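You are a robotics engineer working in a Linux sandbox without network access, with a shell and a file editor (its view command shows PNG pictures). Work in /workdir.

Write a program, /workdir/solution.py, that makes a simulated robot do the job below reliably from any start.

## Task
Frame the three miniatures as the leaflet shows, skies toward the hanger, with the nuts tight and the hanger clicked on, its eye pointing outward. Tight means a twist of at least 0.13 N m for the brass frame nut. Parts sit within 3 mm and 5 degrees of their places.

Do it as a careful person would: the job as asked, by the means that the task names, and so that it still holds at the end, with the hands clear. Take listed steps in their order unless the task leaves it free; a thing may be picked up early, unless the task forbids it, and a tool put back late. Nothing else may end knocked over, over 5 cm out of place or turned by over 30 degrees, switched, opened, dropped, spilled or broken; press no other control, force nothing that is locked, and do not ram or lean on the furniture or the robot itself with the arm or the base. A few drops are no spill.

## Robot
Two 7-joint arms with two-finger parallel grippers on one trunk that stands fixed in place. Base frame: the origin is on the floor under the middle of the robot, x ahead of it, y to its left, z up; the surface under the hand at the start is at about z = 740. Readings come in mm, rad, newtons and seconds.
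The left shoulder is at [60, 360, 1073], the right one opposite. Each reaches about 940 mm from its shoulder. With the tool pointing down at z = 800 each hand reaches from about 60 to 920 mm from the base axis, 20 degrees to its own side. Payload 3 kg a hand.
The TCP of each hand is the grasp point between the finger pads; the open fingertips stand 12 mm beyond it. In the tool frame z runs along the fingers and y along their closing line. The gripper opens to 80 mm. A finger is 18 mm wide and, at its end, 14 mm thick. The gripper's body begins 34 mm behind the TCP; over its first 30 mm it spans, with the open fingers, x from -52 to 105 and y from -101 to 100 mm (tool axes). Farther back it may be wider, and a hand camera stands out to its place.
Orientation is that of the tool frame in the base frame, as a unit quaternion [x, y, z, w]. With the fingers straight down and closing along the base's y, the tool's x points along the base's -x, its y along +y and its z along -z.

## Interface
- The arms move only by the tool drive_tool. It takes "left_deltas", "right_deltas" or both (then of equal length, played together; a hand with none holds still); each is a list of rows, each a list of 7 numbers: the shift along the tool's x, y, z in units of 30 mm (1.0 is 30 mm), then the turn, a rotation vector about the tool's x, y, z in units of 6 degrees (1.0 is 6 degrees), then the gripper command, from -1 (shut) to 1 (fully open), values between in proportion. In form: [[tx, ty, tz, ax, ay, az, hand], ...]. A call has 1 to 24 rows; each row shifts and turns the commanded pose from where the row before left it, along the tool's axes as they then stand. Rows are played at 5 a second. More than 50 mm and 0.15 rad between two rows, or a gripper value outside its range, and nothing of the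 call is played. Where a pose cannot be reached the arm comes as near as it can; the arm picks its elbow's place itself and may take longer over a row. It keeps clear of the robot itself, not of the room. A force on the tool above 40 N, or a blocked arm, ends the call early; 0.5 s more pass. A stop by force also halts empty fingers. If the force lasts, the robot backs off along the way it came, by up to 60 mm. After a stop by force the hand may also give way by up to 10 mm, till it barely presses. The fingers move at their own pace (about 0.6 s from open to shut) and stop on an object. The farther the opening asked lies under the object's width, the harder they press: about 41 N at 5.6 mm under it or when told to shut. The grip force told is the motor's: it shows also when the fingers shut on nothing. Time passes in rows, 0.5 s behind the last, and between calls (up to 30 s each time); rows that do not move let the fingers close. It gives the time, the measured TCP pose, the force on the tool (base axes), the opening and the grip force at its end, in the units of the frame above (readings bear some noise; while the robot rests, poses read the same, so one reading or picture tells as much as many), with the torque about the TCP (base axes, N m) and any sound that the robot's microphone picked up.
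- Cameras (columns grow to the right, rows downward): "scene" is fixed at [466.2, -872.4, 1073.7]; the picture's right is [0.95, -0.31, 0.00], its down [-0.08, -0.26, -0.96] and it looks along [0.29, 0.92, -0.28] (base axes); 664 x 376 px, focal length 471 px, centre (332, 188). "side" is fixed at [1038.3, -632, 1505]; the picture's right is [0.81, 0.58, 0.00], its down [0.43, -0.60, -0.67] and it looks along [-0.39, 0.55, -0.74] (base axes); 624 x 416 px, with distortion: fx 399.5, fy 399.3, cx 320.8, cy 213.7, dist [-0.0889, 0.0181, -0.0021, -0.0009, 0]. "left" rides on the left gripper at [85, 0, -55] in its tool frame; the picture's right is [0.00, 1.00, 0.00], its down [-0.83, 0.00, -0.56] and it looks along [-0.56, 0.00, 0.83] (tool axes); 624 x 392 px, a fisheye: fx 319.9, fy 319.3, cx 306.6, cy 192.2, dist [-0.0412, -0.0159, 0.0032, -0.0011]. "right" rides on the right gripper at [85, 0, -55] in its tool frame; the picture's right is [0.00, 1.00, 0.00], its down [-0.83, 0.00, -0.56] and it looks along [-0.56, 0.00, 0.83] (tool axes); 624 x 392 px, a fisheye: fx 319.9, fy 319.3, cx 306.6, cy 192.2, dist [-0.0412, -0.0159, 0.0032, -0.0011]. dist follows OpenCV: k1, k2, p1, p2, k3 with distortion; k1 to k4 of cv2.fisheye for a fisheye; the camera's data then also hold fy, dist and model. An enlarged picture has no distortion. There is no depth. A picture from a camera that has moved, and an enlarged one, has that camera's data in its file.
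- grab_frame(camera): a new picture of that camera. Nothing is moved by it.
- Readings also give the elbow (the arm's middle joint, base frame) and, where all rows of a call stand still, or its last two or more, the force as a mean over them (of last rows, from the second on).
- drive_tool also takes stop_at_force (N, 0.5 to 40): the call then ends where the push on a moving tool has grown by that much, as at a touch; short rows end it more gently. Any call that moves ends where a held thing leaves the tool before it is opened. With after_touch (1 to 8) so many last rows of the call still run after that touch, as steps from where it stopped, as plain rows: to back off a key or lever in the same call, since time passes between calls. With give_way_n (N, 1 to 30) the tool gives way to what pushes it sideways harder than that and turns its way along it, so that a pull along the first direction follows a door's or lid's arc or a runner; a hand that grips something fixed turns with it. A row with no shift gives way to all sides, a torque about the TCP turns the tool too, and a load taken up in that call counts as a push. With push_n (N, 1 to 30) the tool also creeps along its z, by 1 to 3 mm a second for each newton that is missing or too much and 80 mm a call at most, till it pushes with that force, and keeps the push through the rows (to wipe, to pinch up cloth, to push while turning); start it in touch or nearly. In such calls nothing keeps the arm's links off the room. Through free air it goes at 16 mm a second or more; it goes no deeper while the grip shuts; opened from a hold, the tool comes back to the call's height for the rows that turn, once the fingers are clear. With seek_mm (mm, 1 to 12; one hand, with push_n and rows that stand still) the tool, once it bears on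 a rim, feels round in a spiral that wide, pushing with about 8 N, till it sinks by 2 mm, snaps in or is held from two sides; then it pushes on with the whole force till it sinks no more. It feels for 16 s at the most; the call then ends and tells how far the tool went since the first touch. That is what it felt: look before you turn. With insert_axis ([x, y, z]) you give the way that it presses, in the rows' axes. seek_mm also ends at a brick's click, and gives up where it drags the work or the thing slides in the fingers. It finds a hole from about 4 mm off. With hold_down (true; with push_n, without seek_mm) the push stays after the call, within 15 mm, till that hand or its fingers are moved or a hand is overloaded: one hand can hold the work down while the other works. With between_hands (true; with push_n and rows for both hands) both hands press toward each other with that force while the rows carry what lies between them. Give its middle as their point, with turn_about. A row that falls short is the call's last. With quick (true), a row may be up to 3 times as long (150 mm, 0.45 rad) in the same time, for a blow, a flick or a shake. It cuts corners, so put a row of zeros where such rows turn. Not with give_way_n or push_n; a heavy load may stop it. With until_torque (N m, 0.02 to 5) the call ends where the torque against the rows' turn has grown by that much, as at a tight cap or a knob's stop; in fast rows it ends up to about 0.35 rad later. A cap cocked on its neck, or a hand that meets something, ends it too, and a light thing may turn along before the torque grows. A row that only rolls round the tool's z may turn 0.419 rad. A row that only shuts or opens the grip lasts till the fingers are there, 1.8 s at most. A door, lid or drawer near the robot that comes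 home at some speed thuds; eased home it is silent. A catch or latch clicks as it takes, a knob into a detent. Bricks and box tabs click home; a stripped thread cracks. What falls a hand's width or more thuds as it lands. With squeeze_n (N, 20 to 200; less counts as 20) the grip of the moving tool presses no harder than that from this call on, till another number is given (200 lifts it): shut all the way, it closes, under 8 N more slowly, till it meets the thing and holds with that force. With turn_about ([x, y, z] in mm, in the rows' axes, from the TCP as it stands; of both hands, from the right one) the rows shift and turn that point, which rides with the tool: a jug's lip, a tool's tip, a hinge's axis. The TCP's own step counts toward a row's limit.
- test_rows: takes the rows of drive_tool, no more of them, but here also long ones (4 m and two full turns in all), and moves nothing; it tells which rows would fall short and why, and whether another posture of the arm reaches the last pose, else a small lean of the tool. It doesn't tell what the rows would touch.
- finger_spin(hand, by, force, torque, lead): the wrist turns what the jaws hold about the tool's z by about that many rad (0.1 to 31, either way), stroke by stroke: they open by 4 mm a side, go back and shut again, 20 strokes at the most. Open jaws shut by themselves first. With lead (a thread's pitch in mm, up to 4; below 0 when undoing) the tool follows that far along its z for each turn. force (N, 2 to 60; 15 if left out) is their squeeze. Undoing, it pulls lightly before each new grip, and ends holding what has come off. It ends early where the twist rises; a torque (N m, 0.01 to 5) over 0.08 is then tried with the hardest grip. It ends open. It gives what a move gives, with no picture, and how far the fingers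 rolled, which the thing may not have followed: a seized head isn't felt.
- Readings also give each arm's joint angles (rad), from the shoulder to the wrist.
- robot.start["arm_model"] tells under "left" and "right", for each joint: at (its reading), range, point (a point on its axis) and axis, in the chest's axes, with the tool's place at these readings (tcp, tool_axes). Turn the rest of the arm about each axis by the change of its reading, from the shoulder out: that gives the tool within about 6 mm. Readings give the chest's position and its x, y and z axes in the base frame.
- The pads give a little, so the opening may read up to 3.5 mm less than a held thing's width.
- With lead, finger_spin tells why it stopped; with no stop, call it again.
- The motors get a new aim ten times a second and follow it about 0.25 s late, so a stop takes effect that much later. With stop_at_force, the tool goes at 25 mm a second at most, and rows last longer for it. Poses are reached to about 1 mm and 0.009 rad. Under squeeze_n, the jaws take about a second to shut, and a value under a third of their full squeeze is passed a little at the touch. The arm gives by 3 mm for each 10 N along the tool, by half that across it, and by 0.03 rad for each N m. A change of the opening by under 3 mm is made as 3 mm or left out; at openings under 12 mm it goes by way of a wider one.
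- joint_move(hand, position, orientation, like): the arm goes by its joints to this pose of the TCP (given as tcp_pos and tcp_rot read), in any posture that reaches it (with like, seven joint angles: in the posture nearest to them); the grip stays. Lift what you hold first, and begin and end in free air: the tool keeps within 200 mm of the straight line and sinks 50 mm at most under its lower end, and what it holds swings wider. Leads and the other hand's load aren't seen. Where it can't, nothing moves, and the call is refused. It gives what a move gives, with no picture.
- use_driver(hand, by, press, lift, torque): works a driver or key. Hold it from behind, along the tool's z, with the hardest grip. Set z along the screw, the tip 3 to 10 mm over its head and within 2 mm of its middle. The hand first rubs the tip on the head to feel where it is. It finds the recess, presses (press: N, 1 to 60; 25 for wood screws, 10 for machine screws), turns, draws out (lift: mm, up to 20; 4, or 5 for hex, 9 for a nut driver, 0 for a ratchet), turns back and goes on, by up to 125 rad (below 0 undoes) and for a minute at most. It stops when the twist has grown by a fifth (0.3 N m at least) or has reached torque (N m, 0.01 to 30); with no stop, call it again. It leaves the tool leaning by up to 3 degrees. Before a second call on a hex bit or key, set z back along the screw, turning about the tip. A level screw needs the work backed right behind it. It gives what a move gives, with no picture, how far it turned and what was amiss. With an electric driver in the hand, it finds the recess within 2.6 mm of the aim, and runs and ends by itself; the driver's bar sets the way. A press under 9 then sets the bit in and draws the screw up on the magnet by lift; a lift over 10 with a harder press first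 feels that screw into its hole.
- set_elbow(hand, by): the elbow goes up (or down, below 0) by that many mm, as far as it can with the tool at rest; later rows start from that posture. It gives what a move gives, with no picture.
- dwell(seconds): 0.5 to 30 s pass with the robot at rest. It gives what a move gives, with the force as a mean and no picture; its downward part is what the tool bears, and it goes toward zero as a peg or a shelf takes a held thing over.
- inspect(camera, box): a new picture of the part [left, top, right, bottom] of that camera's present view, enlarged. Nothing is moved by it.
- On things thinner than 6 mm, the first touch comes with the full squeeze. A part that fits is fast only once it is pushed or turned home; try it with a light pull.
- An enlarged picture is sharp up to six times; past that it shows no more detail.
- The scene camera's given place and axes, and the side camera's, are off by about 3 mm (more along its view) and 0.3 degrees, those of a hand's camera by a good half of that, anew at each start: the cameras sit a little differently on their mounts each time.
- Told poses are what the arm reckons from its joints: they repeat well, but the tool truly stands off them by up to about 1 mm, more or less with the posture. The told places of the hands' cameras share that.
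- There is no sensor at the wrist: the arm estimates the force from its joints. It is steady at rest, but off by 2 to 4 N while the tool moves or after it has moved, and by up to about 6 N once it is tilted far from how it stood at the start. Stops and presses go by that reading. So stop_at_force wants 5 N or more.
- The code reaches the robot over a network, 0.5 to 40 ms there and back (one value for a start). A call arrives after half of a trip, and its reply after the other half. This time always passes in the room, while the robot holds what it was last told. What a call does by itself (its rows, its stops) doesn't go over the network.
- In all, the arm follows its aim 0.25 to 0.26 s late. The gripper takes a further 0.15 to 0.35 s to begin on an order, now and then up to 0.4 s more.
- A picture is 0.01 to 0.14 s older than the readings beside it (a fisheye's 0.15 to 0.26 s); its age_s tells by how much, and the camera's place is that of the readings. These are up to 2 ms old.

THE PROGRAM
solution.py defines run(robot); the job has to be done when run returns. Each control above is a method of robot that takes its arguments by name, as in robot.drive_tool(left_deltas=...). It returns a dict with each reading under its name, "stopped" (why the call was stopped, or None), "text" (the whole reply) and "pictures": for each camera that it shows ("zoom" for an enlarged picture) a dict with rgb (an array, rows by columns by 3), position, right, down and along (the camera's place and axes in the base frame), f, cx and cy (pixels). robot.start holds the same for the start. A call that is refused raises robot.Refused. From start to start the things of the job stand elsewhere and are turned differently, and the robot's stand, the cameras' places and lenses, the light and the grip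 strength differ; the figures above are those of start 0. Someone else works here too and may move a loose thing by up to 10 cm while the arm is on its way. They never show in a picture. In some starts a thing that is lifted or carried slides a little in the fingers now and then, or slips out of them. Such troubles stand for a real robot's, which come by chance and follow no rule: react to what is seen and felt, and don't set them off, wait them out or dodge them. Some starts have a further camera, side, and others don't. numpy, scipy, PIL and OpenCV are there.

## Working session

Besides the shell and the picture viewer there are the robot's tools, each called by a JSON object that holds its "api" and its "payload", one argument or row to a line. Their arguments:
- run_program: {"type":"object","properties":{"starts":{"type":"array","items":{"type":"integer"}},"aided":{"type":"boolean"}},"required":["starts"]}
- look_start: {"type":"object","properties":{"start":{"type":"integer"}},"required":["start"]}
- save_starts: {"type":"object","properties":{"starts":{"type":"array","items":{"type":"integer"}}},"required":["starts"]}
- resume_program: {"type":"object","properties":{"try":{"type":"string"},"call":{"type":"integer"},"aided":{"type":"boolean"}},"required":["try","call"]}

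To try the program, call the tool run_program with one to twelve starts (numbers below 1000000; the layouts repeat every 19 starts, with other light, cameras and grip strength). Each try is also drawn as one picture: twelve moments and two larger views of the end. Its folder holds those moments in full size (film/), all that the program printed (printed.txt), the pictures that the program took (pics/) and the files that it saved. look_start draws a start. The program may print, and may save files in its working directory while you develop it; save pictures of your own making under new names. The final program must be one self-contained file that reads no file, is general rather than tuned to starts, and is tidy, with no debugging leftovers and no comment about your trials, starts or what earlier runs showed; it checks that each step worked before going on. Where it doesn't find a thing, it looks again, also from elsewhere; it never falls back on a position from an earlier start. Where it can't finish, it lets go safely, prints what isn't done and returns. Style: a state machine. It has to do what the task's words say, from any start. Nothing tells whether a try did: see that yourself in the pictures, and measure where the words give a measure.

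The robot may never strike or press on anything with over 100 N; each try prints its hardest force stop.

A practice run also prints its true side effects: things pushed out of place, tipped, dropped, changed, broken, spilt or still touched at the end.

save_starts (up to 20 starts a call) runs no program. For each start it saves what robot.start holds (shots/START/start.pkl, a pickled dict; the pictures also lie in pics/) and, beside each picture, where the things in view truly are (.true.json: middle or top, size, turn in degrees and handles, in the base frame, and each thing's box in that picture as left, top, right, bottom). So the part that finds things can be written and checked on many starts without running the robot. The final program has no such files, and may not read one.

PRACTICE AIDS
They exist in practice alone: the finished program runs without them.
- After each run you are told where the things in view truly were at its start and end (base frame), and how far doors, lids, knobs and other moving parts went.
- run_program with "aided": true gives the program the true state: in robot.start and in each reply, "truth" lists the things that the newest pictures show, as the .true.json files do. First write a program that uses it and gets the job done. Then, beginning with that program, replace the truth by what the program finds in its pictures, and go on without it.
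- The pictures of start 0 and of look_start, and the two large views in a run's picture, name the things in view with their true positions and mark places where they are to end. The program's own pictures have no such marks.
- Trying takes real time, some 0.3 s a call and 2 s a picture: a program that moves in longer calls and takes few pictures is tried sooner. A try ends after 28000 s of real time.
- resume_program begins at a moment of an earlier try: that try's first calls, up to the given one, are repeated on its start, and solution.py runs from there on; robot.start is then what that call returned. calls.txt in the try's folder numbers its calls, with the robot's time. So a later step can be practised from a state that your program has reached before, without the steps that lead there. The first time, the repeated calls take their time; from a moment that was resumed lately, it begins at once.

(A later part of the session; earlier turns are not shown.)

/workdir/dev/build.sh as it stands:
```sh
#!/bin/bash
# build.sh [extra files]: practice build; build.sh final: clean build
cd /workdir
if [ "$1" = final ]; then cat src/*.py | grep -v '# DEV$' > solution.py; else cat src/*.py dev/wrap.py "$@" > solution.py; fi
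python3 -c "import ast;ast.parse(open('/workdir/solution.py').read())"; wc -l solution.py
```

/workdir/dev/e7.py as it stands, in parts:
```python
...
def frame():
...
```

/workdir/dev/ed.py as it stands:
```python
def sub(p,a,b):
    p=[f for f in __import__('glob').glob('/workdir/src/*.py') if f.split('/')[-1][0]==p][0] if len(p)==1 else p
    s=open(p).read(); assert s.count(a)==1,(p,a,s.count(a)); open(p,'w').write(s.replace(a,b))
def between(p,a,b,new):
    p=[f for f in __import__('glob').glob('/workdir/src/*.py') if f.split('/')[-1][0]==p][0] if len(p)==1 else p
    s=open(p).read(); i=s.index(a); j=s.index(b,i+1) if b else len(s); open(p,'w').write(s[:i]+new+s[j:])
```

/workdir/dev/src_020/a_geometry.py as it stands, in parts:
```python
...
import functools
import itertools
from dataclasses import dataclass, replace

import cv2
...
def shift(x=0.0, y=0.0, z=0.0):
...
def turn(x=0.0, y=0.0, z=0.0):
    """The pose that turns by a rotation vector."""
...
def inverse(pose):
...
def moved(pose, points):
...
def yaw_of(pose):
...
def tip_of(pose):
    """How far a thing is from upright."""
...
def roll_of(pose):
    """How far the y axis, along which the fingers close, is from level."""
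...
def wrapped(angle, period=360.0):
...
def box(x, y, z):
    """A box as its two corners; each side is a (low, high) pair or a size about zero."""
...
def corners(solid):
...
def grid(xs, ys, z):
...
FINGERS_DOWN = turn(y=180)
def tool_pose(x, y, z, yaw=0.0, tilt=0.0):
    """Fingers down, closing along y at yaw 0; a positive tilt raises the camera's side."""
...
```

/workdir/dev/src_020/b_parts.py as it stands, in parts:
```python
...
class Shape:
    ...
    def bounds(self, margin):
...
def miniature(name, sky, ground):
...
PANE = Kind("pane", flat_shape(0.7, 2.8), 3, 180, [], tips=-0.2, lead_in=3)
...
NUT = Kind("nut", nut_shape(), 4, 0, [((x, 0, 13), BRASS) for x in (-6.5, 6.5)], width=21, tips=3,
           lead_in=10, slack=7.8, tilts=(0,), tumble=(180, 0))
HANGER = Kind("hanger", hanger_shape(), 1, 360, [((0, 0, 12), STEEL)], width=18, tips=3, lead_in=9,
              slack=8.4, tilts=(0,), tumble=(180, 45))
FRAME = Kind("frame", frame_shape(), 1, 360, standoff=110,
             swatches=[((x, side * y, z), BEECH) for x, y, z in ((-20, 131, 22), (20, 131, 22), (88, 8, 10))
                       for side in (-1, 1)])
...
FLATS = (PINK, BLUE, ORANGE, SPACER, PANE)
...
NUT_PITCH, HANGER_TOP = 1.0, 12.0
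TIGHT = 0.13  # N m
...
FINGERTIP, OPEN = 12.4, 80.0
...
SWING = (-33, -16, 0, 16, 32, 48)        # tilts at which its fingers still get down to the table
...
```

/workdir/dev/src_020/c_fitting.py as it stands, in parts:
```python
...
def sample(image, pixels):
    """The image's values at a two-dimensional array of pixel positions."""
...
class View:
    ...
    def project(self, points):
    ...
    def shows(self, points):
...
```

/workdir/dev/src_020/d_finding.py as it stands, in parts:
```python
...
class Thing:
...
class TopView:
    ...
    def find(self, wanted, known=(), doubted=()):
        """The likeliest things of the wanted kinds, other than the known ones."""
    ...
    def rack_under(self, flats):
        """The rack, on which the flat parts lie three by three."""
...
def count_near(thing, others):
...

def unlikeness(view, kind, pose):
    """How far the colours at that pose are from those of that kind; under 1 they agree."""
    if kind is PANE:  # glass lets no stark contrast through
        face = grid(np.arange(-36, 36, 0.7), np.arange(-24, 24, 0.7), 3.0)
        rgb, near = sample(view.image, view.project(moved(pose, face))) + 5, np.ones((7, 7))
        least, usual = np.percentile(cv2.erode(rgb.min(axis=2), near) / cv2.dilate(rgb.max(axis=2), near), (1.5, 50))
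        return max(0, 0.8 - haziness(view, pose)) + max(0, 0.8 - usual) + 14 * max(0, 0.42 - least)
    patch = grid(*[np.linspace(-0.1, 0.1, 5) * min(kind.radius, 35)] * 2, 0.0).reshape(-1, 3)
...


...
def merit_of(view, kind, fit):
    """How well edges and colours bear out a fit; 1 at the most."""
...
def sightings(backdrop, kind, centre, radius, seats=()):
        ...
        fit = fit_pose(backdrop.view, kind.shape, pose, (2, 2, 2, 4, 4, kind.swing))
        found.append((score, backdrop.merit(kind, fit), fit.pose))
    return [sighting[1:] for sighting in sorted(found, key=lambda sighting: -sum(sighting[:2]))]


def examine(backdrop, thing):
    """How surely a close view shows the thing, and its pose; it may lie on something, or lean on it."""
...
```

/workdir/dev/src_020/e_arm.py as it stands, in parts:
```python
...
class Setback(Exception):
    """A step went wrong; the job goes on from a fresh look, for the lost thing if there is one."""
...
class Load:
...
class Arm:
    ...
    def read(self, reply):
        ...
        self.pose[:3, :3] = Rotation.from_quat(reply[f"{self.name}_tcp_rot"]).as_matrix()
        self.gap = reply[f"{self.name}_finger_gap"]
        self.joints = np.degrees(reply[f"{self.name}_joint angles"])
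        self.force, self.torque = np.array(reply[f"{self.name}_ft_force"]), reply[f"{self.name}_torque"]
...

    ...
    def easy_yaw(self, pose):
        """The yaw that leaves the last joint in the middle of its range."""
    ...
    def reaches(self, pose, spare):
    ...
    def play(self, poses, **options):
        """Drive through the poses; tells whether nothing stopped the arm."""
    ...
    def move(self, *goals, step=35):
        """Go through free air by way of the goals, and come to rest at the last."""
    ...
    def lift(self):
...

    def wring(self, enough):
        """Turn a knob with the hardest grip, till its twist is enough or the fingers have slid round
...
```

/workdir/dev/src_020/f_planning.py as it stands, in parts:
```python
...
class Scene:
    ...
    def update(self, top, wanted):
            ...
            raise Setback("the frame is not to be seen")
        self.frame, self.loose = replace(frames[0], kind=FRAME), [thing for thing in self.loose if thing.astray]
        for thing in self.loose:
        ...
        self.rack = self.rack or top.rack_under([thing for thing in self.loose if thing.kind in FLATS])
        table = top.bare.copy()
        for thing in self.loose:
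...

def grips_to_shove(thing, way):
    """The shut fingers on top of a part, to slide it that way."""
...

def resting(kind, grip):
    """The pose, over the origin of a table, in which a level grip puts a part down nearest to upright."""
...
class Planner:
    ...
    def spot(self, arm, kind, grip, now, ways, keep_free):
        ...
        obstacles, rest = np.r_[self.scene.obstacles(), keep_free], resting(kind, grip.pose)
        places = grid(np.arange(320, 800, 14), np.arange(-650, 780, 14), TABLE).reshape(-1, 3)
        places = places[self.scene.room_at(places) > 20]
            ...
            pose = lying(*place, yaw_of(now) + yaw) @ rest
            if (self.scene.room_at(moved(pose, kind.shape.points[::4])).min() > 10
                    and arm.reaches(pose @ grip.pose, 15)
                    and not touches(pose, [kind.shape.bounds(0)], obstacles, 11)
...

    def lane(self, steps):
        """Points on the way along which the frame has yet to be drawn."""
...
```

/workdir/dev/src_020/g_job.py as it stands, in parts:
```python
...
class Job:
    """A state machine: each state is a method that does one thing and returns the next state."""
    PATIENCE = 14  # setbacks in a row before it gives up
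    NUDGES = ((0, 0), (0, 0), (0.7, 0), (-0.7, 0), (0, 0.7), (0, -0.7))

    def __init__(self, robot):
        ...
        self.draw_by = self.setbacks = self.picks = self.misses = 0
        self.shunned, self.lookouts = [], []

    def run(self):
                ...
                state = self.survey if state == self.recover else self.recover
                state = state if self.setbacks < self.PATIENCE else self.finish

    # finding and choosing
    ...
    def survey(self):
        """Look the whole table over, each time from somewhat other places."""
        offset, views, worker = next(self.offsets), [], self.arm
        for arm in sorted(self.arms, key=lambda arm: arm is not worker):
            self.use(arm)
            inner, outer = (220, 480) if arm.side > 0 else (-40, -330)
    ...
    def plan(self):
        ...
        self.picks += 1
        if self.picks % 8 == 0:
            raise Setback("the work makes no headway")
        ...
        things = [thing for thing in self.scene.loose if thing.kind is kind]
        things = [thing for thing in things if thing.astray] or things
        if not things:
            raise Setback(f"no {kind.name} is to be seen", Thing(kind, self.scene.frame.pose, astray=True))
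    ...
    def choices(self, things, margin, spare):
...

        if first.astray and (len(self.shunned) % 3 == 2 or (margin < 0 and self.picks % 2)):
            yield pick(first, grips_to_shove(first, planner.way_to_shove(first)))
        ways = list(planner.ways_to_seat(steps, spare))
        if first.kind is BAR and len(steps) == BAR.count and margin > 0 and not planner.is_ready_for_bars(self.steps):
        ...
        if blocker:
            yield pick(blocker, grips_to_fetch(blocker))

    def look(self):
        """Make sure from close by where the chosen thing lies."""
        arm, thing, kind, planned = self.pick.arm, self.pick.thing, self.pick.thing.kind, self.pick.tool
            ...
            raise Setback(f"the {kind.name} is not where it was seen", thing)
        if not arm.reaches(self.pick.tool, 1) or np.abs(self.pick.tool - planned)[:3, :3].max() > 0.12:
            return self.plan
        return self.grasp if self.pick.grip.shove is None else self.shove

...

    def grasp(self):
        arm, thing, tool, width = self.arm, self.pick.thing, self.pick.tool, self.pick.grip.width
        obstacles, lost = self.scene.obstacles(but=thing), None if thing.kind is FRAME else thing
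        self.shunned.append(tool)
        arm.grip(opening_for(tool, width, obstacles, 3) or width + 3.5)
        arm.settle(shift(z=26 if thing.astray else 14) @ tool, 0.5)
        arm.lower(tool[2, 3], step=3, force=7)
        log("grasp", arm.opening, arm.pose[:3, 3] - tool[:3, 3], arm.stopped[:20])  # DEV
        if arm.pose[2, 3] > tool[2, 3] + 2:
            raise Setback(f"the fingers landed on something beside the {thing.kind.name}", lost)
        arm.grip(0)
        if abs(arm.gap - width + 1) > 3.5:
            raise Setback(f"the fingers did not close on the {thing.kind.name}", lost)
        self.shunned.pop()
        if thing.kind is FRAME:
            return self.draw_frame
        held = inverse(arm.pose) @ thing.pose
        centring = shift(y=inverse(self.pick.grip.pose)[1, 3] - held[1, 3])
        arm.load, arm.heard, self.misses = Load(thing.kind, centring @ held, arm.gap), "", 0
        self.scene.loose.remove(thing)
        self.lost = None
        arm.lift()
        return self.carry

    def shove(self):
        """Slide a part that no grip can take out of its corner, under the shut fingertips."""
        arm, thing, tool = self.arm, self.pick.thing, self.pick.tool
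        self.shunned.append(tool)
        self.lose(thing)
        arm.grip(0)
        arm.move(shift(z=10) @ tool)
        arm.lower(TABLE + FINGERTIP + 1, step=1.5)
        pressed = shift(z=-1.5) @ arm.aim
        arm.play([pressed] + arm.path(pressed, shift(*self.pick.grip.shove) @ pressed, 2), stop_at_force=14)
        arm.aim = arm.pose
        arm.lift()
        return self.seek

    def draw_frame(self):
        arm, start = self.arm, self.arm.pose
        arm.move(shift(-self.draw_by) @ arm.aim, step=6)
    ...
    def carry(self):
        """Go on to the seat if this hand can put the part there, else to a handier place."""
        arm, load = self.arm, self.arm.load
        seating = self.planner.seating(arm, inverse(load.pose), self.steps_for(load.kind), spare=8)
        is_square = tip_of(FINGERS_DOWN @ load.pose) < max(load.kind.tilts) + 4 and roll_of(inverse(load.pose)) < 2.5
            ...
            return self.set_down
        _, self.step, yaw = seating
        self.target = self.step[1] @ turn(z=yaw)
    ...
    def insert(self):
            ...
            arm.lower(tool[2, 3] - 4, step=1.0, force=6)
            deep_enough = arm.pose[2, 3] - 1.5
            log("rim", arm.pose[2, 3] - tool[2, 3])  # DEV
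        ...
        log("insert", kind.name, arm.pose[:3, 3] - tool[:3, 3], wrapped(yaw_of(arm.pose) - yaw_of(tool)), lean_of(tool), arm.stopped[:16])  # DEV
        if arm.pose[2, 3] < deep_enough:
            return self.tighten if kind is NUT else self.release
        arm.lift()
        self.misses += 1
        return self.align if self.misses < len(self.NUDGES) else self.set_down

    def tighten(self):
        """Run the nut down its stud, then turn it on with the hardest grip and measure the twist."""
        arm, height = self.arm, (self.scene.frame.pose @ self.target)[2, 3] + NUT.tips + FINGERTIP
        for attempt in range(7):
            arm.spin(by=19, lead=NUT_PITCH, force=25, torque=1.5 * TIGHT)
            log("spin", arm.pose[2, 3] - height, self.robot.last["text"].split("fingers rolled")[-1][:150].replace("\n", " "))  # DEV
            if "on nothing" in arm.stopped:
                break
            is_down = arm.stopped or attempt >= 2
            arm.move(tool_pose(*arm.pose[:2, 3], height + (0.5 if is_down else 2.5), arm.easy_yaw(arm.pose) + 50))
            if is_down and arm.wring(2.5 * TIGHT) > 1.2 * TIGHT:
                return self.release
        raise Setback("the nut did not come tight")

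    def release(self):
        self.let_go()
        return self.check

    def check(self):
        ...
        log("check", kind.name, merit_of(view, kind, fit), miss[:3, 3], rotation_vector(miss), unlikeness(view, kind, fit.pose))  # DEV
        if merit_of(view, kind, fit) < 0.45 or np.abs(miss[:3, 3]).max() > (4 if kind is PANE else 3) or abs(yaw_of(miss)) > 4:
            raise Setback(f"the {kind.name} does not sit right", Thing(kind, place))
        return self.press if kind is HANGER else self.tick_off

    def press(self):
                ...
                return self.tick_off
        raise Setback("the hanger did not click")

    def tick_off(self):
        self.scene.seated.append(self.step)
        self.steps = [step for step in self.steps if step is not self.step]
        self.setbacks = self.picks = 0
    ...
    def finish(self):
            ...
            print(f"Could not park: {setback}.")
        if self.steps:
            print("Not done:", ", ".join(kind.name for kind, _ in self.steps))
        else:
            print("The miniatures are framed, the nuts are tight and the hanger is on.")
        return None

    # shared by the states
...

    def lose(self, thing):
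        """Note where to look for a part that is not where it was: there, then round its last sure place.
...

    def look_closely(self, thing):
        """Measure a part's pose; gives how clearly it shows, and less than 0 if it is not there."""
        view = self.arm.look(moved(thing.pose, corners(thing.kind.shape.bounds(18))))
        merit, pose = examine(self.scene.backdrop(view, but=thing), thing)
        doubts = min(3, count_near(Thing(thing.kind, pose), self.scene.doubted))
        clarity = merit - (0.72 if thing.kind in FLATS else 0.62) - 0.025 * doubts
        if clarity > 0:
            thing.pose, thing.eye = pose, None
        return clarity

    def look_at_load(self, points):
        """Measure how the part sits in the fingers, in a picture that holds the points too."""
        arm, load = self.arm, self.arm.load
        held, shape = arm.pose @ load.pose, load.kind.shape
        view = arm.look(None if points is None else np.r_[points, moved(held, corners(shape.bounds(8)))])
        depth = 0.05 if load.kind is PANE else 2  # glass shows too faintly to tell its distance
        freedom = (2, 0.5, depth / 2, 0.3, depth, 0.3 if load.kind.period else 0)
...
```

```bash
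cd /workdir; sed -n 372,392p runs/020_start35/log.txt | cut -c1-220; n=$(sed -n 372,390p runs/020_start35/log.txt | grep tighten | cut -d' ' -f1); awk -v n=$n '$1>n-3 && $1<n+62' runs/020_start35/log_calls.txt | cut -c1-190 | sed 's/  */ /g'
```

```text
   held 0.92 [0.2  0.43 0.79] [0.03 0.03 0.  ]
   post 0.78 [-0.08  0.3   0.03]
424 insert [17] t=1125 real=1668
   settle 1 [-0.21  0.14  0.45] -0.08
   insert nut [ 0.49 -0.06  6.55] -0.08 0.41 stopped in row 8
427 tighten [17] t=1133 real=1677
   spin 3.14 : 18.85 strokes: 7
   spin 0.74 : 19.007 strokes: 7
   spin 3.04 : 0.192 strokes: 2 stopped: the twist at the wrist rose to the torque asked for
   wring 0.13 20 -0.07
   spin 2.64 : 6.632 strokes: 9 stopped: the twist at the wrist rose to the torque asked for
   wring 0.08 20 -0.08
   spin 0.44 : 0.384 strokes: 2 stopped: the twist at the wrist rose to the torque asked for
   wring 0.08 20 -0.09
   spin 1.14 : 1.414 strokes: 4 stopped: the twist at the wrist rose to the torque asked for
   wring 0.03 20 -0.07
   spin 2.04 : 5.672 strokes: 7 stopped: the twist at the wrist rose to the torque asked for
   wring 0.03 20 -0.09
   SETBACK the nut did not come tight
554 recover [17] t=1566 real=2347
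555 survey [17] t=1568 real=2348
425 drive_tool left [534.6, 156.9, 804.3] [-0.6, 1.2, -2.5] [-0.17, -0.21, -0.07] 19.9 q [25, 23, -1] 
426 drive_tool left [534.3, 157.3, 804.0] [-0.6, 1.1, -1.7] [0.07, -0.24, -0.16] 19.9 q [25, 23, -1] 
427 drive_tool left [535.0, 157.1, 796.1] [-1.2, 2.2, -0.8] [-0.19, -0.17, -0.16] 19.9 q [25, 24, -1] stopped in row 8 (left hand): the force on the tool changed by as much as was asked; the
428 finger_spin left [532.8, 156.9, 793.3] [1.1, 0.9, -3.0] [-0.21, -0.06, -0.05] 31.9 q [-27, 36, 45] fingers rolled: 18.85 | strokes: 7
429 drive_tool left [532.7, 156.1, 792.9] [-1.1, 2.5, -2.0] [-0.17, -0.16, -0.18] 31.9 q [9, 25, 13] 
430 drive_tool left [533.2, 156.3, 793.6] [0.6, 1.5, -2.8] [-0.11, 0.0, -0.2] 31.9 q [19, 25, 4] 
431 finger_spin left [529.7, 158.4, 790.9] [-0.5, 2.2, -2.5] [-0.05, -0.12, -0.17] 31.9 q [-21, 34, 40] fingers rolled: 19.007 | strokes: 7
432 drive_tool left [530.5, 158.7, 793.3] [0.0, 2.9, -1.9] [-0.24, -0.19, -0.12] 31.9 q [15, 25, 7] 
433 drive_tool left [530.4, 158.6, 793.1] [-0.8, 2.7, -1.5] [-0.29, -0.23, -0.18] 31.9 q [15, 25, 7] 
434 finger_spin left [530.7, 158.1, 793.2] [-1.0, 1.1, -1.4] [-0.1, -0.41, -0.33] 31.9 q [11, 25, 10] fingers rolled: 0.192 | strokes: 2 | stopped: the twist at the wrist rose to the torque 
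435 drive_tool left [530.3, 158.1, 790.8] [0.9, 1.8, -1.3] [-0.26, 0.04, -0.27] 31.9 q [15, 25, 7] 
436 drive_tool left [530.3, 158.1, 790.7] [0.8, 1.7, -0.8] [-0.32, 0.09, -0.3] 19.9 q [16, 25, 7] 
437 drive_tool left [530.3, 158.1, 790.7] [0.0, 3.5, -1.0] [-0.19, -0.07, -0.25] 19.9 q [14, 25, 8] 
438 drive_tool left [530.3, 158.0, 790.7] [-0.5, 1.4, -0.9] [0.07, 0.02, -0.36] 19.9 q [13, 25, 8] 
439 drive_tool left [530.3, 158.0, 790.7] [-0.1, 0.4, -2.0] [-0.14, 0.04, -0.1] 19.6 q [12, 25, 9] 
440 drive_tool left [530.3, 157.9, 790.7] [-0.9, 2.0, -1.4] [-0.19, -0.21, -0.12] 19.6 q [11, 25, 10] 
441 drive_tool left [530.3, 157.9, 790.7] [-0.8, -0.3, -2.1] [0.03, -0.08, 0.11] 19.6 q [10, 25, 11] 
442 drive_tool left [530.2, 157.8, 790.7] [0.3, 2.3, -0.8] [-0.4, 0.0, 0.01] 19.9 q [9, 25, 12] 
443 drive_tool left [530.1, 157.9, 790.7] [-2.2, 1.4, -2.1] [-0.2, -0.13, -0.12] 19.9 q [8, 26, 13] 
444 drive_tool left [530.2, 157.8, 790.8] [-2.5, 1.4, -2.3] [0.06, -0.41, -0.07] 20.2 q [7, 26, 14] 
445 drive_tool left [530.1, 157.8, 790.8] [-2.2, 1.3, 0.2] [-0.01, -0.03, -0.14] 19.9 q [6, 26, 15] 
446 drive_tool left [530.1, 157.7, 790.8] [-1.9, 1.9, -2.3] [-0.27, -0.24, -0.14] 19.9 q [5, 26, 16] 
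447 drive_tool left [530.0, 157.7, 790.8] [-0.2, 1.7, -3.4] [-0.18, -0.24, -0.01] 19.6 q [4, 26, 17] 
448 drive_tool left [529.9, 157.8, 790.8] [-1.9, 0.6, -1.7] [-0.11, -0.29, 0.12] 19.6 q [3, 26, 18] 
449 drive_tool left [529.9, 157.8, 790.8] [-0.7, 2.7, -1.3] [-0.18, -0.12, -0.01] 19.9 q [2, 26, 19] 
450 drive_tool left [529.9, 157.6, 790.8] [1.2, 0.5, -1.1] [-0.11, 0.03, -0.01] 20.2 q [1, 27, 20] 
451 drive_tool left [529.8, 158.0, 790.9] [-1.8, 2.2, 1.2] [-0.07, -0.22, -0.15] 19.9 q [0, 27, 21] 
452 drive_tool left [529.8, 157.7, 791.1] [-1.1, -0.7, -0.6] [-0.02, -0.05, -0.18] 19.6 q [-1, 27, 22] 
453 drive_tool left [529.9, 158.3, 790.8] [-1.2, 1.1, -0.3] [-0.02, -0.21, -0.12] 19.6 q [-2, 27, 22] 
454 drive_tool left [529.8, 158.0, 790.8] [-1.3, 2.4, -1.0] [-0.19, -0.34, -0.05] 19.6 q [-3, 27, 23] 
455 drive_tool left [529.9, 158.4, 790.8] [-3.3, 2.3, -1.3] [0.01, -0.06, 0.16] 19.9 q [-4, 28, 24] 
456 drive_tool left [529.8, 158.2, 790.8] [-1.7, 1.2, -0.4] [-0.17, -0.15, 0.0] 19.9 q [-5, 28, 25] 
457 drive_tool left [529.9, 158.2, 790.8] [0.3, 1.5, -2.0] [-0.08, -0.05, -0.1] 31.9 q [-5, 28, 25] 
458 finger_spin left [530.3, 159.0, 792.8] [-1.4, 1.4, -0.9] [0.13, -0.23, -0.05] 31.9 q [34, 25, -10] fingers rolled: 6.632 | strokes: 9 | stopped: the twist at the wrist rose to the torque
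459 drive_tool left [530.7, 158.9, 790.5] [-0.2, 2.2, -2.7] [-0.09, -0.18, -0.08] 31.9 q [16, 25, 7] 
460 drive_tool left [530.6, 158.7, 790.5] [-0.1, 1.9, -3.1] [-0.3, -0.01, -0.1] 19.6 q [16, 25, 7] 
461 drive_tool left [530.7, 158.6, 790.5] [-0.3, 1.6, -2.3] [-0.44, -0.06, 0.0] 19.9 q [14, 25, 8] 
462 drive_tool left [530.7, 158.6, 790.5] [-1.6, 0.3, -2.2] [0.07, -0.51, -0.07] 19.9 q [13, 25, 9] 
463 drive_tool left [530.7, 158.6, 790.5] [-0.1, 1.9, -2.1] [-0.36, -0.17, -0.05] 19.9 q [12, 25, 10] 
464 drive_tool left [530.7, 158.5, 790.5] [-0.8, 2.3, -2.4] [-0.06, -0.22, -0.05] 19.9 q [11, 25, 10] 
465 drive_tool left [530.7, 158.5, 790.5] [-1.5, 0.6, -3.8] [0.08, -0.16, -0.12] 19.6 q [10, 25, 11] 
466 drive_tool left [530.6, 158.5, 790.5] [-0.9, 1.5, -3.7] [0.01, -0.21, 0.0] 19.6 q [9, 25, 12] 
467 drive_tool left [530.6, 158.6, 790.6] [-1.2, 1.8, -2.6] [-0.05, -0.23, -0.1] 19.6 q [8, 26, 13] 
468 drive_tool left [530.5, 158.6, 790.6] [0.1, 1.7, -2.1] [-0.09, -0.1, 0.03] 19.9 q [7, 26, 14] 
469 drive_tool left [530.5, 158.6, 790.6] [0.0, 1.8, -2.2] [-0.04, -0.09, -0.05] 20.2 q [6, 26, 15] 
470 drive_tool left [530.5, 158.5, 790.6] [-0.3, 1.3, -1.3] [0.16, -0.09, -0.1] 19.9 q [5, 26, 16] 
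471 drive_tool left [530.5, 158.6, 790.6] [-0.4, 1.5, -1.0] [0.15, -0.16, -0.46] 19.9 q [4, 26, 17] 
472 drive_tool left [530.5, 158.5, 790.6] [1.4, 0.1, -1.5] [0.01, 0.04, -0.15] 19.6 q [3, 26, 18] 
473 drive_tool left [530.4, 159.3, 790.6] [-0.9, 2.5, -0.2] [0.0, -0.11, -0.04] 19.9 q [1, 27, 19] 
474 drive_tool left [530.5, 158.8, 790.7] [1.1, 0.8, -1.9] [0.06, -0.09, -0.04] 19.9 q [1, 27, 20] 
475 drive_tool left [530.5, 159.2, 790.7] [-2.0, 3.5, 0.4] [-0.06, -0.27, 0.05] 20.2 q [-1, 27, 21] 
476 drive_tool left [530.4, 158.9, 790.7] [1.7, 1.0, -2.3] [-0.1, 0.05, -0.18] 19.9 q [-2, 27, 22] 
477 drive_tool left [530.6, 159.4, 790.7] [0.8, 1.9, -0.6] [-0.06, 0.22, -0.26] 19.6 q [-3, 27, 23] 
478 drive_tool left [530.6, 159.4, 790.7] [0.8, 0.1, -1.8] [0.08, 0.03, -0.16] 19.6 q [-4, 28, 23] 
479 drive_tool left [530.8, 159.5, 790.5] [-0.6, 3.5, -2.0] [-0.02, -0.26, -0.08] 19.6 q [-5, 28, 24] 
480 drive_tool left [530.4, 158.9, 790.6] [-0.4, 0.3, -1.4] [-0.1, -0.35, 0.15] 19.9 q [-6, 28, 25] 
481 drive_tool left [530.4, 158.9, 790.6] [-0.2, 0.5, -1.2] [0.02, -0.18, 0.01] 31.9 q [-6, 28, 25] 
482 finger_spin left [530.4, 159.0, 790.6] [-0.9, 0.9, -1.5] [0.0, -0.19, -0.29] 31.9 q [-11, 29, 30] fingers rolled: 0.384 | strokes: 2 | stopped: the twist at the wrist rose to the torque 
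483 drive_tool left [530.5, 158.7, 790.6] [-1.0, 1.3, -1.6] [0.11, -0.15, -0.15] 31.9 q [15, 25, 7] 
484 drive_tool left [530.5, 158.9, 790.6] [-0.5, 2.1, -1.7] [0.07, -0.06, -0.05] 19.6 q [15, 25, 7] 
485 drive_tool left [530.5, 158.9, 790.6] [-0.6, 0.3, -2.5] [0.13, -0.31, 0.15] 19.6 q [14, 25, 8] 
486 drive_tool left [530.5, 158.9, 790.6] [-0.5, 1.4, -0.1] [-0.06, -0.26, -0.02] 19.9 q [13, 25, 8] 
487 drive_tool left [530.5, 158.9, 790.6] [0.1, 1.7, -0.3] [-0.39, -0.14, -0.16] 19.9 q [12, 25, 10] 
488 drive_tool left [530.5, 158.9, 790.7] [0.9, 0.5, -0.4] [-0.07, 0.01, -0.07] 19.9 q [11, 25, 10] 
```

```bash
cd /workdir; for r in runs/020_start* runs/019_start*; do echo -n "$(basename $r) $(grep '^[0-9]' $r/log.txt | tail -1 | cut -d' ' -f1,3-); "; done; echo; cat dev/tdrop.py; echo ------; cat dev/trep.py; echo -----; cat dev/dry.py
```

```text
020_start22 552 [20] t=1774 real=2519; 020_start25 617 [20] t=1739 real=2567; 020_start27 607 [20] t=1688 real=2366; 020_start28 736 [20] t=2245 real=3424; 020_start29 589 [20] t=1800 real=2595; 020_start30 639 [20] t=1782 real=2512; 020_start31 1161 [20] t=4392 real=6486; 020_start32 586 [20] t=1750 real=2465; 020_start33 1049 [6] t=3314 real=4817; 020_start35 3383 [18] t=9049 real=12782; 020_start36 612 [20] t=1943 real=2980; 020_start40 2682 [17] t=7525 real=14985; 019_start11 605 [13] t=1645 real=2825; 019_start12 410 [8] t=1138 real=2249; 019_start14 1037 [20] t=2970 real=4382; 019_start21 917 [20] t=2538 real=3557; 019_start23 833 [19] t=2391 real=3355; 019_start45 919 [20] t=2602 real=3787; 019_start51 461 [9] t=1294 real=2869; 019_start54 887 [20] t=2627 real=3771; 019_start6 523 [7] t=1754 real=3420; 019_start8 728 [19] t=2162 real=3058; 
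exec(open('/workdir/dev/x.py').read())
D=pickle.load(open('/workdir/dev/drops.pkl','rb'))
def bd(j,v,but=None):
    s=j.scene; v.blockers+=[b for b,t in zip(s.blockers(-1),[s.frame]+s.seated_things()) if t.kind is not PANE] if len(s.blockers())==1+len(s.seated) else s.blockers(-1)
    return Backdrop(v,[s.frame]+s.parts(but),s.obstacles(but))
if __name__=='__main__':
  ims=[]
  for i in eval(sys.argv[1]):
    d=D[i]; j=JOB(d['run'],d['ck']); k=j.lost.kind; v=W(d['run'],d['n']); t=time.time(); b=j.scene.backdrop(v); b.edges; t1=time.time()-t
    S=[]
    for m,p in sightings(b,k,np.r_[j.lost.middle[:2],TABLE+15],110):
        th=Thing(k,p,v.eye)
        if not is_among(th,j.scene.parts()+[s[1] for s in S]): S.append((m,th))
    print(i,k.name[:4],d['tilt'],[(round(float(m),2),None if d['mid'] is None else round(np.hypot(*(th.middle-d['mid'])[:2])),round(tip_of(th.pose))) for m,th in S[:3]],f'{t1:.0f}+{time.time()-t-t1:.0f}s',flush=True)
    im=raw(v); im[b.edges.any(0)]//=2
    for (m,th),c in list(zip(S,[(255,0,255),(0,255,255),(255,255,0)]))[::-1]:
        for p in v.project(moved(th.pose,k.shape.points[visible_edges(v,k.shape,th.pose)])): cv2.circle(im,(int(p[0]),int(p[1])),1,c,-1)
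    ims.append(im)
  if len(ims)<=8: montage(ims,4,470,out=f'/workdir/dev/v{sys.argv[2] if len(sys.argv)>2 else ""}.png')
------
exec(open('/workdir/dev/x.py').read())
import collections; D=collections.defaultdict(list)
def log(*a):
    if a[0] in('frame','post','held'): D[a[0],s,K].append((round(a[1],2),r,n))
    if a[0]=='check': D['check',s,K].append((round(a[2],2),r,n)); D['u',s,K].append((-round(float(a[5]),2),r,n))
    if a[0]=='calibrate': D['cal','',''].append((round(a[2],2),r,n))
def mv(a,*x,**k):
    if Q: a.pose=W(r,Q[0]).picture['tool']
Job.let_go=Job.travel=lambda j,*a:mv(j.arm); Arm.move=mv
def look(a,p=None):
    v=W(r,Q.pop(0)); a.pose,a.gap=v.picture['tool'],v.picture['gap']; return v
Arm.look=look; Arm.picture=lambda a,p=None:look(a).picture
for r in eval(sys.argv[1]):
    for n,s,Q,nx in states(r):
        if s in('align','check','draw_frame','prepare') and Q:
            J=JOB(r,n,s); K=(J.step[0].name[-6:] if s in('align','check') else '')
            try: getattr(J,s)()
            except Setback as e: pass
            except IndexError: pass
for k in sorted(D):
  if k[0]!='held': print(k,[a[0] for a in sorted(D[k])[:3]],np.median([a[0] for a in D[k]]).round(2),min(D[k])[1][-2:],min(D[k])[2])
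-----
exec(open('/workdir/dev/x.py').read())
import types
def checkpoint(j,s): pass
OUT=[]
def log(*a):
    if a[0]=='pick': OUT.append(f"{a[1][0].upper()}:{a[2][:3]}"+(f"/t{a[5]:.0f}" if a[5]>1 else '')+('/M' if a[7]<0 else '')+('/long' if J.pick.grip.width>70 else '')+(f'/d{J.draw_by}' if a[2]=='frame' else ''))
    if a[0]=='set_down': OUT.append('>(%d,%d)'%tuple(a[1][:2]))
class Fake:
    class Refused(Exception): pass
    def __init__(s,n):
        s.start=pickle.load(open(f'/workdir/shots/{n}/start.pkl','rb')); s.last=dict(s.start); s.P={}; s.n=0; s.rows=0
        for h in('left','right'):
            P=shift(*s.start[h+'_tcp_pos']); P[:3,:3]=Rotation.from_quat(s.start[h+'_tcp_rot']).as_matrix(); s.P[h]=P
    def drive_tool(s,left_deltas=None,right_deltas=None,**kw):
        h='left' if left_deltas else 'right'; s.n+=1; a=J.arms[h=='right']
        for r in left_deltas or right_deltas:
            r=np.array(r); assert np.linalg.norm(r[:3])*30<50 and np.linalg.norm(r[3:6])*6<8.55,r
            s.P[h]=s.P[h]@shift(*r[:3]*30)@turn(*r[3:6]*6); s.rows+=1
            if a.stretch(s.P[h])>717 or abs(wrapped(yaw_of(s.P[h])-a.easy_yaw(s.P[h])))>160: OUT.append('!REACH')
        g=(r[6]+1)*40
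        s.last={**s.last,'stopped':None,h+'_tcp_pos':s.P[h][:3,3],h+'_tcp_rot':Rotation.from_matrix(s.P[h][:3,:3]).as_quat(),h+'_finger_gap':g if g>1 else J.pick.grip.width,
          h+'_joint angles':[0]*6+[np.radians(a.side*wrapped(yaw_of(s.P[h])-a.easy_yaw(s.P[h]))-45)]}
        return s.last
    def finger_spin(s,**kw): return {**s.last,'stopped':'rose to the torque'}
Arm.wring=lambda s,e:(setattr(s,'heard','snap'),1)[1]
Job.press=lambda s:s.tick_off
Arm.calibrate=lambda s:True
Arm.look=lambda s,p=None:types.SimpleNamespace(blockers=[])
def survey(s):
    if s.scene.frame: return None
    f=f'/tmp/scene_{r}.pkl'
    if not os.path.exists(f):
        globals().update(REAL); s.scene.update(TopView(survey_views(r)),[k for k,_ in s.steps]); c=s.scene
        pickle.dump((c.frame.pose,[(t.kind.name,t.pose) for t in c.loose],c.room,0,c.leaflet),open(f,'wb'))
    F,lo,*rest=pickle.load(open(f,'rb')); c=s.scene; c.room,c.corner,c.leaflet=rest; F[2,3]=742; c.clutter=TopView.points[::4,::4][c.room[::4,::4]==0]-(0,0,2); c.frame=Thing(FRAME,F)
    c.loose=[Thing([k for k in KINDS if k.name==n][0],P) for n,P in lo]
    for t in c.loose: t.pose[2,3]=752 if t.kind in FLATS else 740
    c.rack=Thing(RACK,shift(*np.median([t.middle for t in c.loose if t.kind in FLATS],axis=0)[:2],740)); globals().update(FAKE); return s.plan
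REAL={k:globals()[k] for k in("examine","find_pose","unlikeness","merit_of")}
FAKE=dict(examine=lambda b,t:(1,t.pose),find_pose=lambda v,sh,P,*a:Fit(P,1,np.zeros((0,4))),unlikeness=lambda *a:0,merit_of=lambda *a:1)
Job.survey=survey
_low=Arm.lower
Arm.lower=lambda s,z,step,force=5:_low(s,z+7*(force==6)+4*(force==7 and step<2),step,force)
for r in eval(sys.argv[1]):
    OUT.clear(); t0=time.time(); R=Fake(int(r.split('start')[1])); J=Job(R); J.run(); print(r,R.n,R.rows,'%.0fs'%(time.time()-t0),' '.join(OUT))
```

```bash
cd /workdir; cat > /tmp/p1.py <<'EOF'
exec(open('dev/ed.py').read())
# (C)
between('e','    def wring(self, enough):','    # sight','''    def twist_on(self):
        self.play([self.aim @ turn(z=5)] * 2)
        return self.torque[2]

    def wring(self, enough):
        """Turn a knob with the hardest grip, till its twist is enough or the fingers have slid round
        it; gives the twist that it withstood, over what is read while the open fingers turn."""
        opening, idle, twists = self.opening, np.mean([self.twist_on() for _ in range(5)]), [0.0] * 3
        self.grip(0)
        while len(twists) < 23 and np.mean(sorted(twists)[-3:]) < enough:
            twists.append(self.twist_on() - idle)
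        self.grip(opening)
        log("wring", np.mean(sorted(twists)[-3:]), len(twists) - 3, np.mean(twists[3:]), idle)  # DEV
        return np.mean(sorted(twists)[-3:])

''')
between('g','    def tighten(self):','    def release(self):','''    def tighten(self):
        """Run the nut down its stud, then turn it on with the hardest grip and measure the twist."""
        arm, height = self.arm, (self.scene.frame.pose @ self.target)[2, 3] + NUT.tips + FINGERTIP
        for attempt in range(5):
            arm.spin(by=19, lead=NUT_PITCH, force=25, torque=1.5 * TIGHT)
            log("spin", arm.pose[2, 3] - height, self.robot.last["text"].split("fingers rolled")[-1][:150].replace("\\n", " "))  # DEV
            if "on nothing" in arm.stopped:
                raise Setback("the nut came off its stud", self.pick.thing)
            is_down = attempt + bool(arm.stopped) >= 2
            arm.move(tool_pose(*arm.pose[:2, 3], height + (0.5 if is_down else 2.5), arm.easy_yaw(arm.pose) + 60))
            if is_down and arm.wring(3 * TIGHT) > 1.2 * TIGHT:
                return self.release
        self.unconfirmed.append("that one of the nuts is tight")
        return self.release

''')
sub('g','''        raise Setback("the hanger did not click")
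''','''        self.unconfirmed.append("that the hanger clicked")
        return self.tick_off
''')
sub('g','''        self.scene.seated.append(self.step)
''','''        self.scene.loose.remove(self.pick.thing)
        self.scene.seated.append(self.step)
''')
sub('g','self.shunned, self.lookouts = [], []','self.shunned, self.lookouts, self.unconfirmed = [], [], []')
sub('g','''        if self.steps:
            print("Not done:", ", ".join(kind.name for kind, _ in self.steps))
        else:
''','''        if self.steps:
            print("Not done:", ", ".join(kind.name for kind, _ in self.steps))
        if self.unconfirmed:
            print("Could not confirm", ", nor ".join(self.unconfirmed))
        if not self.steps and not self.unconfirmed:
''')
# (B)
sub('g','''        if arm.pose[2, 3] < deep_enough:
            return self.tighten''','''        if arm.pose[2, 3] < deep_enough:
            self.pick.thing = Thing(kind, self.scene.frame.pose @ self.step[1], astray=True)
            self.scene.loose.append(self.pick.thing)
            return self.tighten''')
sub('g','''        if merit_of(view, kind, fit) < 0.45 or np.abs(miss[:3, 3]).max() > (4 if kind is PANE else 3) or abs(yaw_of(miss)) > 4:
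            raise Setback(f"the {kind.name} does not sit right", Thing(kind, place))
''','''        is_in_place = np.abs(miss[:3, 3]).max() < (4 if kind is PANE else 3) and abs(yaw_of(miss)) < 4
        if merit_of(view, kind, fit) < 0.45 or not is_in_place:
            raise Setback(f"the {kind.name} does not sit right", self.pick.thing)
''')
between('g','    def grasp(self):','    def shove(self):','''    def grasp(self):
        arm, thing, tool, width = self.arm, self.pick.thing, self.pick.tool, self.pick.grip.width
        opening = opening_for(tool, width, self.scene.obstacles(but=thing), 3) or width + 3.5
        lost, error = None if thing.kind is FRAME else thing, 0
        self.shunned.append(tool)
        arm.grip(opening)
        arm.settle(shift(z=26 if thing.astray else 14) @ tool, 0.5)
        for deeper in (0, 3):
            landed = arm.lower(tool[2, 3] - deeper, step=3, force=7)
            log("grasp", arm.opening, arm.pose[:3, 3] - tool[:3, 3], arm.stopped[:20])  # DEV
            if landed or deeper:
                error = arm.pose[2, 3] - tool[2, 3]
            if error > (4.5 if thing.kind is PANE else 2.5):
                raise Setback(f"the fingers landed on something beside the {thing.kind.name}", lost)
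            arm.aim = shift(z=0.4 * landed) @ arm.aim
            arm.grip(0)
            if abs(arm.gap - width + 1) < 3.5:
                break
            if landed or deeper or arm.gap > 3:
                raise Setback(f"the fingers did not close on the {thing.kind.name}", lost)
            arm.grip(opening)
        self.shunned.pop()
        if thing.kind is PANE:  # its height is felt more surely than it is seen
            thing.pose = shift(z=error) @ thing.pose
        return self.draw_frame if thing.kind is FRAME else self.take_up

    def take_up(self):
        """Lift the part, unless it is on its post already: the frame might come along."""
        arm, thing = self.arm, self.pick.thing
        self.step, self.lost, self.misses = self.post_under(thing), None, 0
        if self.step:
            self.target = self.step[1]
            return self.tighten if thing.kind is NUT else self.release
        held = inverse(arm.pose) @ thing.pose
        centring = shift(y=inverse(self.pick.grip.pose)[1, 3] - held[1, 3])
        arm.load, arm.heard = Load(thing.kind, centring @ held, arm.gap), ""
        self.scene.loose.remove(thing)
        arm.lift()
        return self.carry

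''')
sub('g','''        things = [thing for thing in things if thing.astray] or things
''','''        things = [*filter(self.post_under, things)] or [thing for thing in things if thing.astray] or things
''')
sub('g','''        if first.astray and (len(self.shunned) % 3 == 2 or (margin < 0 and self.picks % 2)):
            yield pick(first, grips_to_shove(first, planner.way_to_shove(first)))
''','''        if self.post_under(first):
            yield planner.pick([first], list(planner.ways_to_seat([self.post_under(first)], 3)), margin, 3)
            return
        if first.astray and (len(self.shunned) % 3 == 2 or (margin < 0 and self.picks % 2)):
            yield pick(first, planner.grips_to_shove(first))
''')
sub('g','''            yield pick(blocker, grips_to_fetch(blocker))
''','''            yield pick(blocker, grips_to_fetch(blocker))
        if ways and margin < 0 and first.eye is None:
            yield pick(first, planner.grips_to_shove(first))
''')
s=open('src/f_planning.py').read()
between('f','def grips_to_shove(thing, way):','def resting(','')
sub('f','''    def lane(self, steps):''','''    def grips_to_shove(self, thing):
        """The shut fingers on top of a part, to slide it along."""
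        points, way = moved(thing.pose, thing.kind.skin), self.way_to_shove(thing)
        top = points[:, 2].max()
        x, y, _ = points[points[:, 2] > top - 5].mean(axis=0) if is_steep(thing) else thing.middle
        grips = [grip_at(x, y, top, yaw_of(thing.pose) + yaw, tilt, 0) for yaw in range(0, 360, 90) for tilt in SWING]
        return [Grip(inverse(thing.pose) @ grip.pose, 0, grip.cost, way) for grip in grips]

    def lane(self, steps):''')
sub('g','''        if not arm.reaches(self.pick.tool, 1) or np.abs(self.pick.tool - planned)[:3, :3].max() > 0.12:
            return self.plan
''','''        change = np.abs(self.pick.tool - planned)
        if not arm.reaches(self.pick.tool, 1) or change[:3, :3].max() > 0.12 or change[2, 3] > 15:
            return self.plan
''')
sub('g','''    def lose(self, thing):''','''    def seat_under(self, thing):
        """The step, of those that are due, in whose seat the thing lies."""
        kind = thing.kind
        for step in self.steps_for(kind):
            seated = Thing(kind, self.scene.frame.pose @ step[1])
            x, y, z = thing.middle - seated.middle
            askew = wrapped(yaw_of(thing.pose) - yaw_of(seated.pose), kind.period or 1)
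            if np.hypot(x, y) < (7 if kind is NUT else 4) and abs(z - 4) < 10 and abs(askew) < 3:
                return step
        return None

    def post_under(self, thing):
        return self.seat_under(thing) if thing.kind in (NUT, HANGER) else None

    def lose(self, thing):''')
between('g','    def look_closely(self, thing):','    def look_at_load','''    def look_closely(self, thing):
        """Measure a part's pose; gives how clearly it shows, and less than 0 if it is not there."""
        kind, scene = thing.kind, self.scene
        view = self.arm.look(moved(thing.pose, corners(kind.shape.bounds(18))))
        merit, pose = examine(scene.backdrop(view, but=thing), thing)
        doubts = min(3, count_near(Thing(kind, pose), scene.doubted))
        clarity = merit - (0.72 if kind in FLATS else 0.62) - 0.025 * doubts
        if clarity > 0:
            thing.pose, thing.eye = pose, None
        step = self.seat_under(thing)
        if step and (is_glazed(view, scene.frame.pose @ step[1]) if kind is PANE else kind is NUT and clarity > 0):
            thing.pose, thing.eye = scene.frame.pose @ step[1] @ shift(z=0.5), None
            clarity = max(clarity, 0.05)
        return clarity

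''')
# (A)
sub('d','''    if kind is PANE:  # glass lets no stark contrast through
        face = grid(np.arange(-36, 36, 0.7), np.arange(-24, 24, 0.7), 3.0)
        rgb, near = sample(view.image, view.project(moved(pose, face))) + 5, np.ones((7, 7))
        least, usual = np.percentile(cv2.erode(rgb.min(axis=2), near) / cv2.dilate(rgb.max(axis=2), near), (1.5, 50))
''','''    if kind is PANE:
        least, usual = paleness(view, pose)
''')
sub('d','''def unlikeness(view, kind, pose):''','''def paleness(view, pose):
    """How even the colours are on a pane's face, at the least and mostly; glass lets no stark contrast through."""
    face = grid(np.arange(-36, 36, 0.7), np.arange(-24, 24, 0.7), 3.0)
    rgb, near = sample(view.image, view.project(moved(pose, face))) + 5, np.ones((7, 7))
    return np.percentile(cv2.erode(rgb.min(axis=2), near) / cv2.dilate(rgb.max(axis=2), near), (1.5, 50))


def is_glazed(view, seat):
    """Whether a pane lies in a pocket: its edges hardly show there, but it pales the miniature."""
    return view.shows(moved(seat, 0.9 * PANE.skin + (0, 0, 1))).mean() > 0.95 and paleness(view, seat)[0] > 0.33


def unlikeness(view, kind, pose):''')
sub('d','''        found.append((score, backdrop.merit(kind, fit), fit.pose))
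''','''        found.append((score, backdrop.merit(kind, fit), fit.pose))
    found += [(1, 1, seat) for seat in seats if kind is PANE and is_glazed(backdrop.view, seat)]
''')
sub('g','deep_enough = arm.pose[2, 3] - 1.5','deep_enough = arm.pose[2, 3] - 1.2')
# (H)
between('g','        arm, load = self.arm, self.arm.load\n        seating','        _, self.step, yaw = seating','''        load, grip = self.arm.load, inverse(self.arm.load.pose)
        seating = self.planner.seating(self.arm, grip, self.steps_for(load.kind), spare=8)
        is_square = tip_of(FINGERS_DOWN @ load.pose) < max(load.kind.tilts) + 4 and roll_of(grip) < 2.5
        is_central = abs(grip[0, 3]) < 17 or load.kind not in FLATS
        if not (seating and is_square and is_central and abs(load.gap - load.kind.width) < 5):
            return self.set_down
''')
sub('g','self.picks % 8 == 0','self.picks % 12 == 0')
# (G, F)
sub('f','''            if (self.scene.room_at(moved(pose, kind.shape.points[::4])).min() > 10
''','''            if (self.scene.room_at(moved(pose, footprint)).min() > 10
''')
sub('f','''        places = grid(np.arange(320, 800, 14)''','''        footprint = np.r_[kind.shape.points[::4], moved(grip.pose, corners(box(18, grip.width + 36, 0)))]
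        places = grid(np.arange(320, 800, 14)''')
between('f','        self.frame, self.loose = replace','        table = top.bare.copy()','''        self.frame, self.loose = replace(frames[0], kind=FRAME), [thing for thing in self.loose if thing.eye is None]
        missing = Counter(wanted) - Counter(thing.kind for thing in self.loose)
        self.loose += top.find(list(missing.elements()), self.parts(), self.doubted)
        log("survey", frames[0].merit, *[(t.kind.name[:4], *np.round(t.pose[:3, 3]).astype(int).tolist(), round(yaw_of(t.pose)), round(float(getattr(t, "merit", 9)), 2)) for t in frames + self.loose])  # DEV
        if not self.rack:
            self.note_fixtures(top)

    def note_fixtures(self, top):
        """Take in what stays as it is: the rack, the bare table, what else stands on it, and the leaflet."""
        self.rack = top.rack_under([thing for thing in self.loose if thing.kind in FLATS])
''')
sub('a','import itertools\n','import itertools\nfrom collections import Counter\n')
sub('g','''        offset, views, worker = next(self.offsets), [], self.arm
''','''        offset, views, worker = next(self.offsets), [], self.arm
        self.lookouts.clear()
''')
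# time allowance
sub('e','''        self.gap = reply[f"{self.name}_finger_gap"]
''','''        self.gap, self.time = reply[f"{self.name}_finger_gap"], reply["time"]
''')
sub('g','''    PATIENCE = 14  # setbacks in a row before it gives up
''','''    PATIENCE, TIME_ALLOWED = 14, 5000  # it gives up at so many setbacks in a row, or at one after so many seconds
''')
sub('g','''                state = state if self.setbacks < self.PATIENCE else self.finish
''','''                if self.setbacks >= self.PATIENCE or self.arm.time > self.TIME_ALLOWED:
                    state = self.finish
''')
EOF
python3 /tmp/p1.py; grep -n "class Scene" src/*.py; dev/build.sh
```

```text
src/f_planning.py:14:class Scene:
2094 solution.py
```

```bash
cd /workdir; python3 - <<'EOF'
import glob,re
out=[]
for f in sorted(glob.glob('runs/0[12][90]_start*/log.txt')):
    rim=None
    for l in open(f):
        if l[0].isdigit(): n=l.split()[0]
        if ' rim ' in l: rim=float(l.split()[1])
        if 'insert pane' in l:
            z=float(re.findall(r'\[(.*?)\]',l)[0].split()[2]); out.append((round(rim-z,1),round(z,1),f.split('/')[1][1:3]+'s'+f.split('start')[1].split('/')[0],n))
out.sort(); print([o for o in out if o[0]<2.1]); print([o[0] for o in out if o[0]>=2.1])
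EOF
python3 - <<'EOF'
import pickle
D=pickle.load(open('/workdir/dev/drops.pkl','rb')); print(len(D)); print(D[0])
EOF
cat dev/mkdrops.py; cat dev/tclose.py
```

```text
73
{'run': '019_start11', 'ck': '0033_seek', 'n': 35, 'more': [36], 'kind': 'pink miniature', 'mid': array([689., 324., 759.]), 'tilt': 0}
exec(open('/workdir/dev/x.py').read())
out=[]
for d in sorted(glob.glob('/workdir/runs/019_*')):
    r=os.path.basename(d); S=states(r); n=0; slips=[]
    for l in open(d+'/log.txt'):
        if l[0].isdigit(): n+=1
        elif 'slipped out' in l: slips.append(n-1)
    for i in slips:
        if i+2>=len(S) or S[i+2][1]!='seek': continue
        j=JOB(r,S[i+1][3]); pose=None
        for k in range(i+3,len(S)):
            if S[k][1] in('shove','draw_frame','tick_off'): break
            if S[k][1]=='grasp':
                p=JOB(r,S[k-1][3]).pick
                if p.thing.kind is j.lost.kind and p.thing.astray: pose=p.thing.pose
                break
        if pose is None and S[k][1]=='shove': pose=JOB(r,S[k-1][3]).pick.thing.pose
        v=W(r,S[i+2][2][0]); mid=None if pose is None else Thing(j.lost.kind,pose).middle
        T=[x for x in v.picture.get('truth') or [] if j.lost.kind.name.split()[0] in x['name'] and all(np.hypot(*(t.middle-x['centre'])[:2])>8 for t in j.scene.parts() if t.kind is j.lost.kind)]
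        T=sorted(T,key=lambda x:np.hypot(*(j.lost.middle-x['centre'])[:2]))[:1]
        if T: mid=np.array(T[0]['centre'])
        out.append(dict(run=r,ck=S[i+1][3],n=S[i+2][2][0],more=S[i+2][2][1:],kind=j.lost.kind.name,mid=mid,tilt=T[0]['tilt'] if T else None if pose is None else round(tip_of(pose))))
        print(len(out)-1,r[9:],out[-1]['n'],j.lost.kind.name[:4],None if mid is None else np.round(moved(inverse(j.scene.frame.pose),mid)).astype(int).tolist(),out[-1]['tilt'],None if mid is None else round(np.hypot(*(mid-j.lost.middle)[:2])),end=' | ')
pickle.dump(out,open('/workdir/dev/drops.pkl','wb'))
exec(open('/workdir/dev/x.py').read())
# examine on the looks at astray things of a run
log=lambda *a:None
L=[]
for d in sorted(glob.glob(f'/workdir/runs/{sys.argv[1]}_*')):
    r=os.path.basename(d); S=states(r); count={}
    for a,b in zip(S,S[1:]):
        if b[1]=='look' and b[2]:
            j=JOB(r,a[3]); t=j.pick.thing; key=(len(j.steps),t.kind.name); count[key]=count.get(key,0)+1
            if t.astray and count[key]<=int(os.environ.get("N",4)) and (len(sys.argv)<4 or t.kind.name[:4] in sys.argv[3]): L.append((r,a[3],b[2][0]))
for r,ck,n in L[int(sys.argv[2])::2]:
    j=JOB(r,ck); t=j.pick.thing; v=W(r,n); b=j.scene.backdrop(v,t); m,p=examine(b,t); k=t.kind
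    f=fit_pose(v,k.shape,p,(.01,)*6); b.merit(k,f); mid=Thing(k,p).middle
    T=sorted([(round(np.linalg.norm(mid-x['centre'])),x['tilt']) for x in v.picture.get('truth') or [] if k.name.split()[0] in x['name']])[:1]
    print(k.name[:4],'TRUE' if T and T[0][0]<4 else 'FALSE' if T else '-',f'{m:.2f} {r[9:]}:{n} s{f.support:.2f} u{unlikeness(v,k,p):.1f} mis{b.last[0]:.0f} kn{b.last[1]:.1f} tip{tip_of(p):.0f}',*T,flush=True)Traceback (most recent call last):
  File "<stdin>", line 9, in <module>
TypeError: unsupported operand type(s) for -: 'NoneType' and 'float'
```

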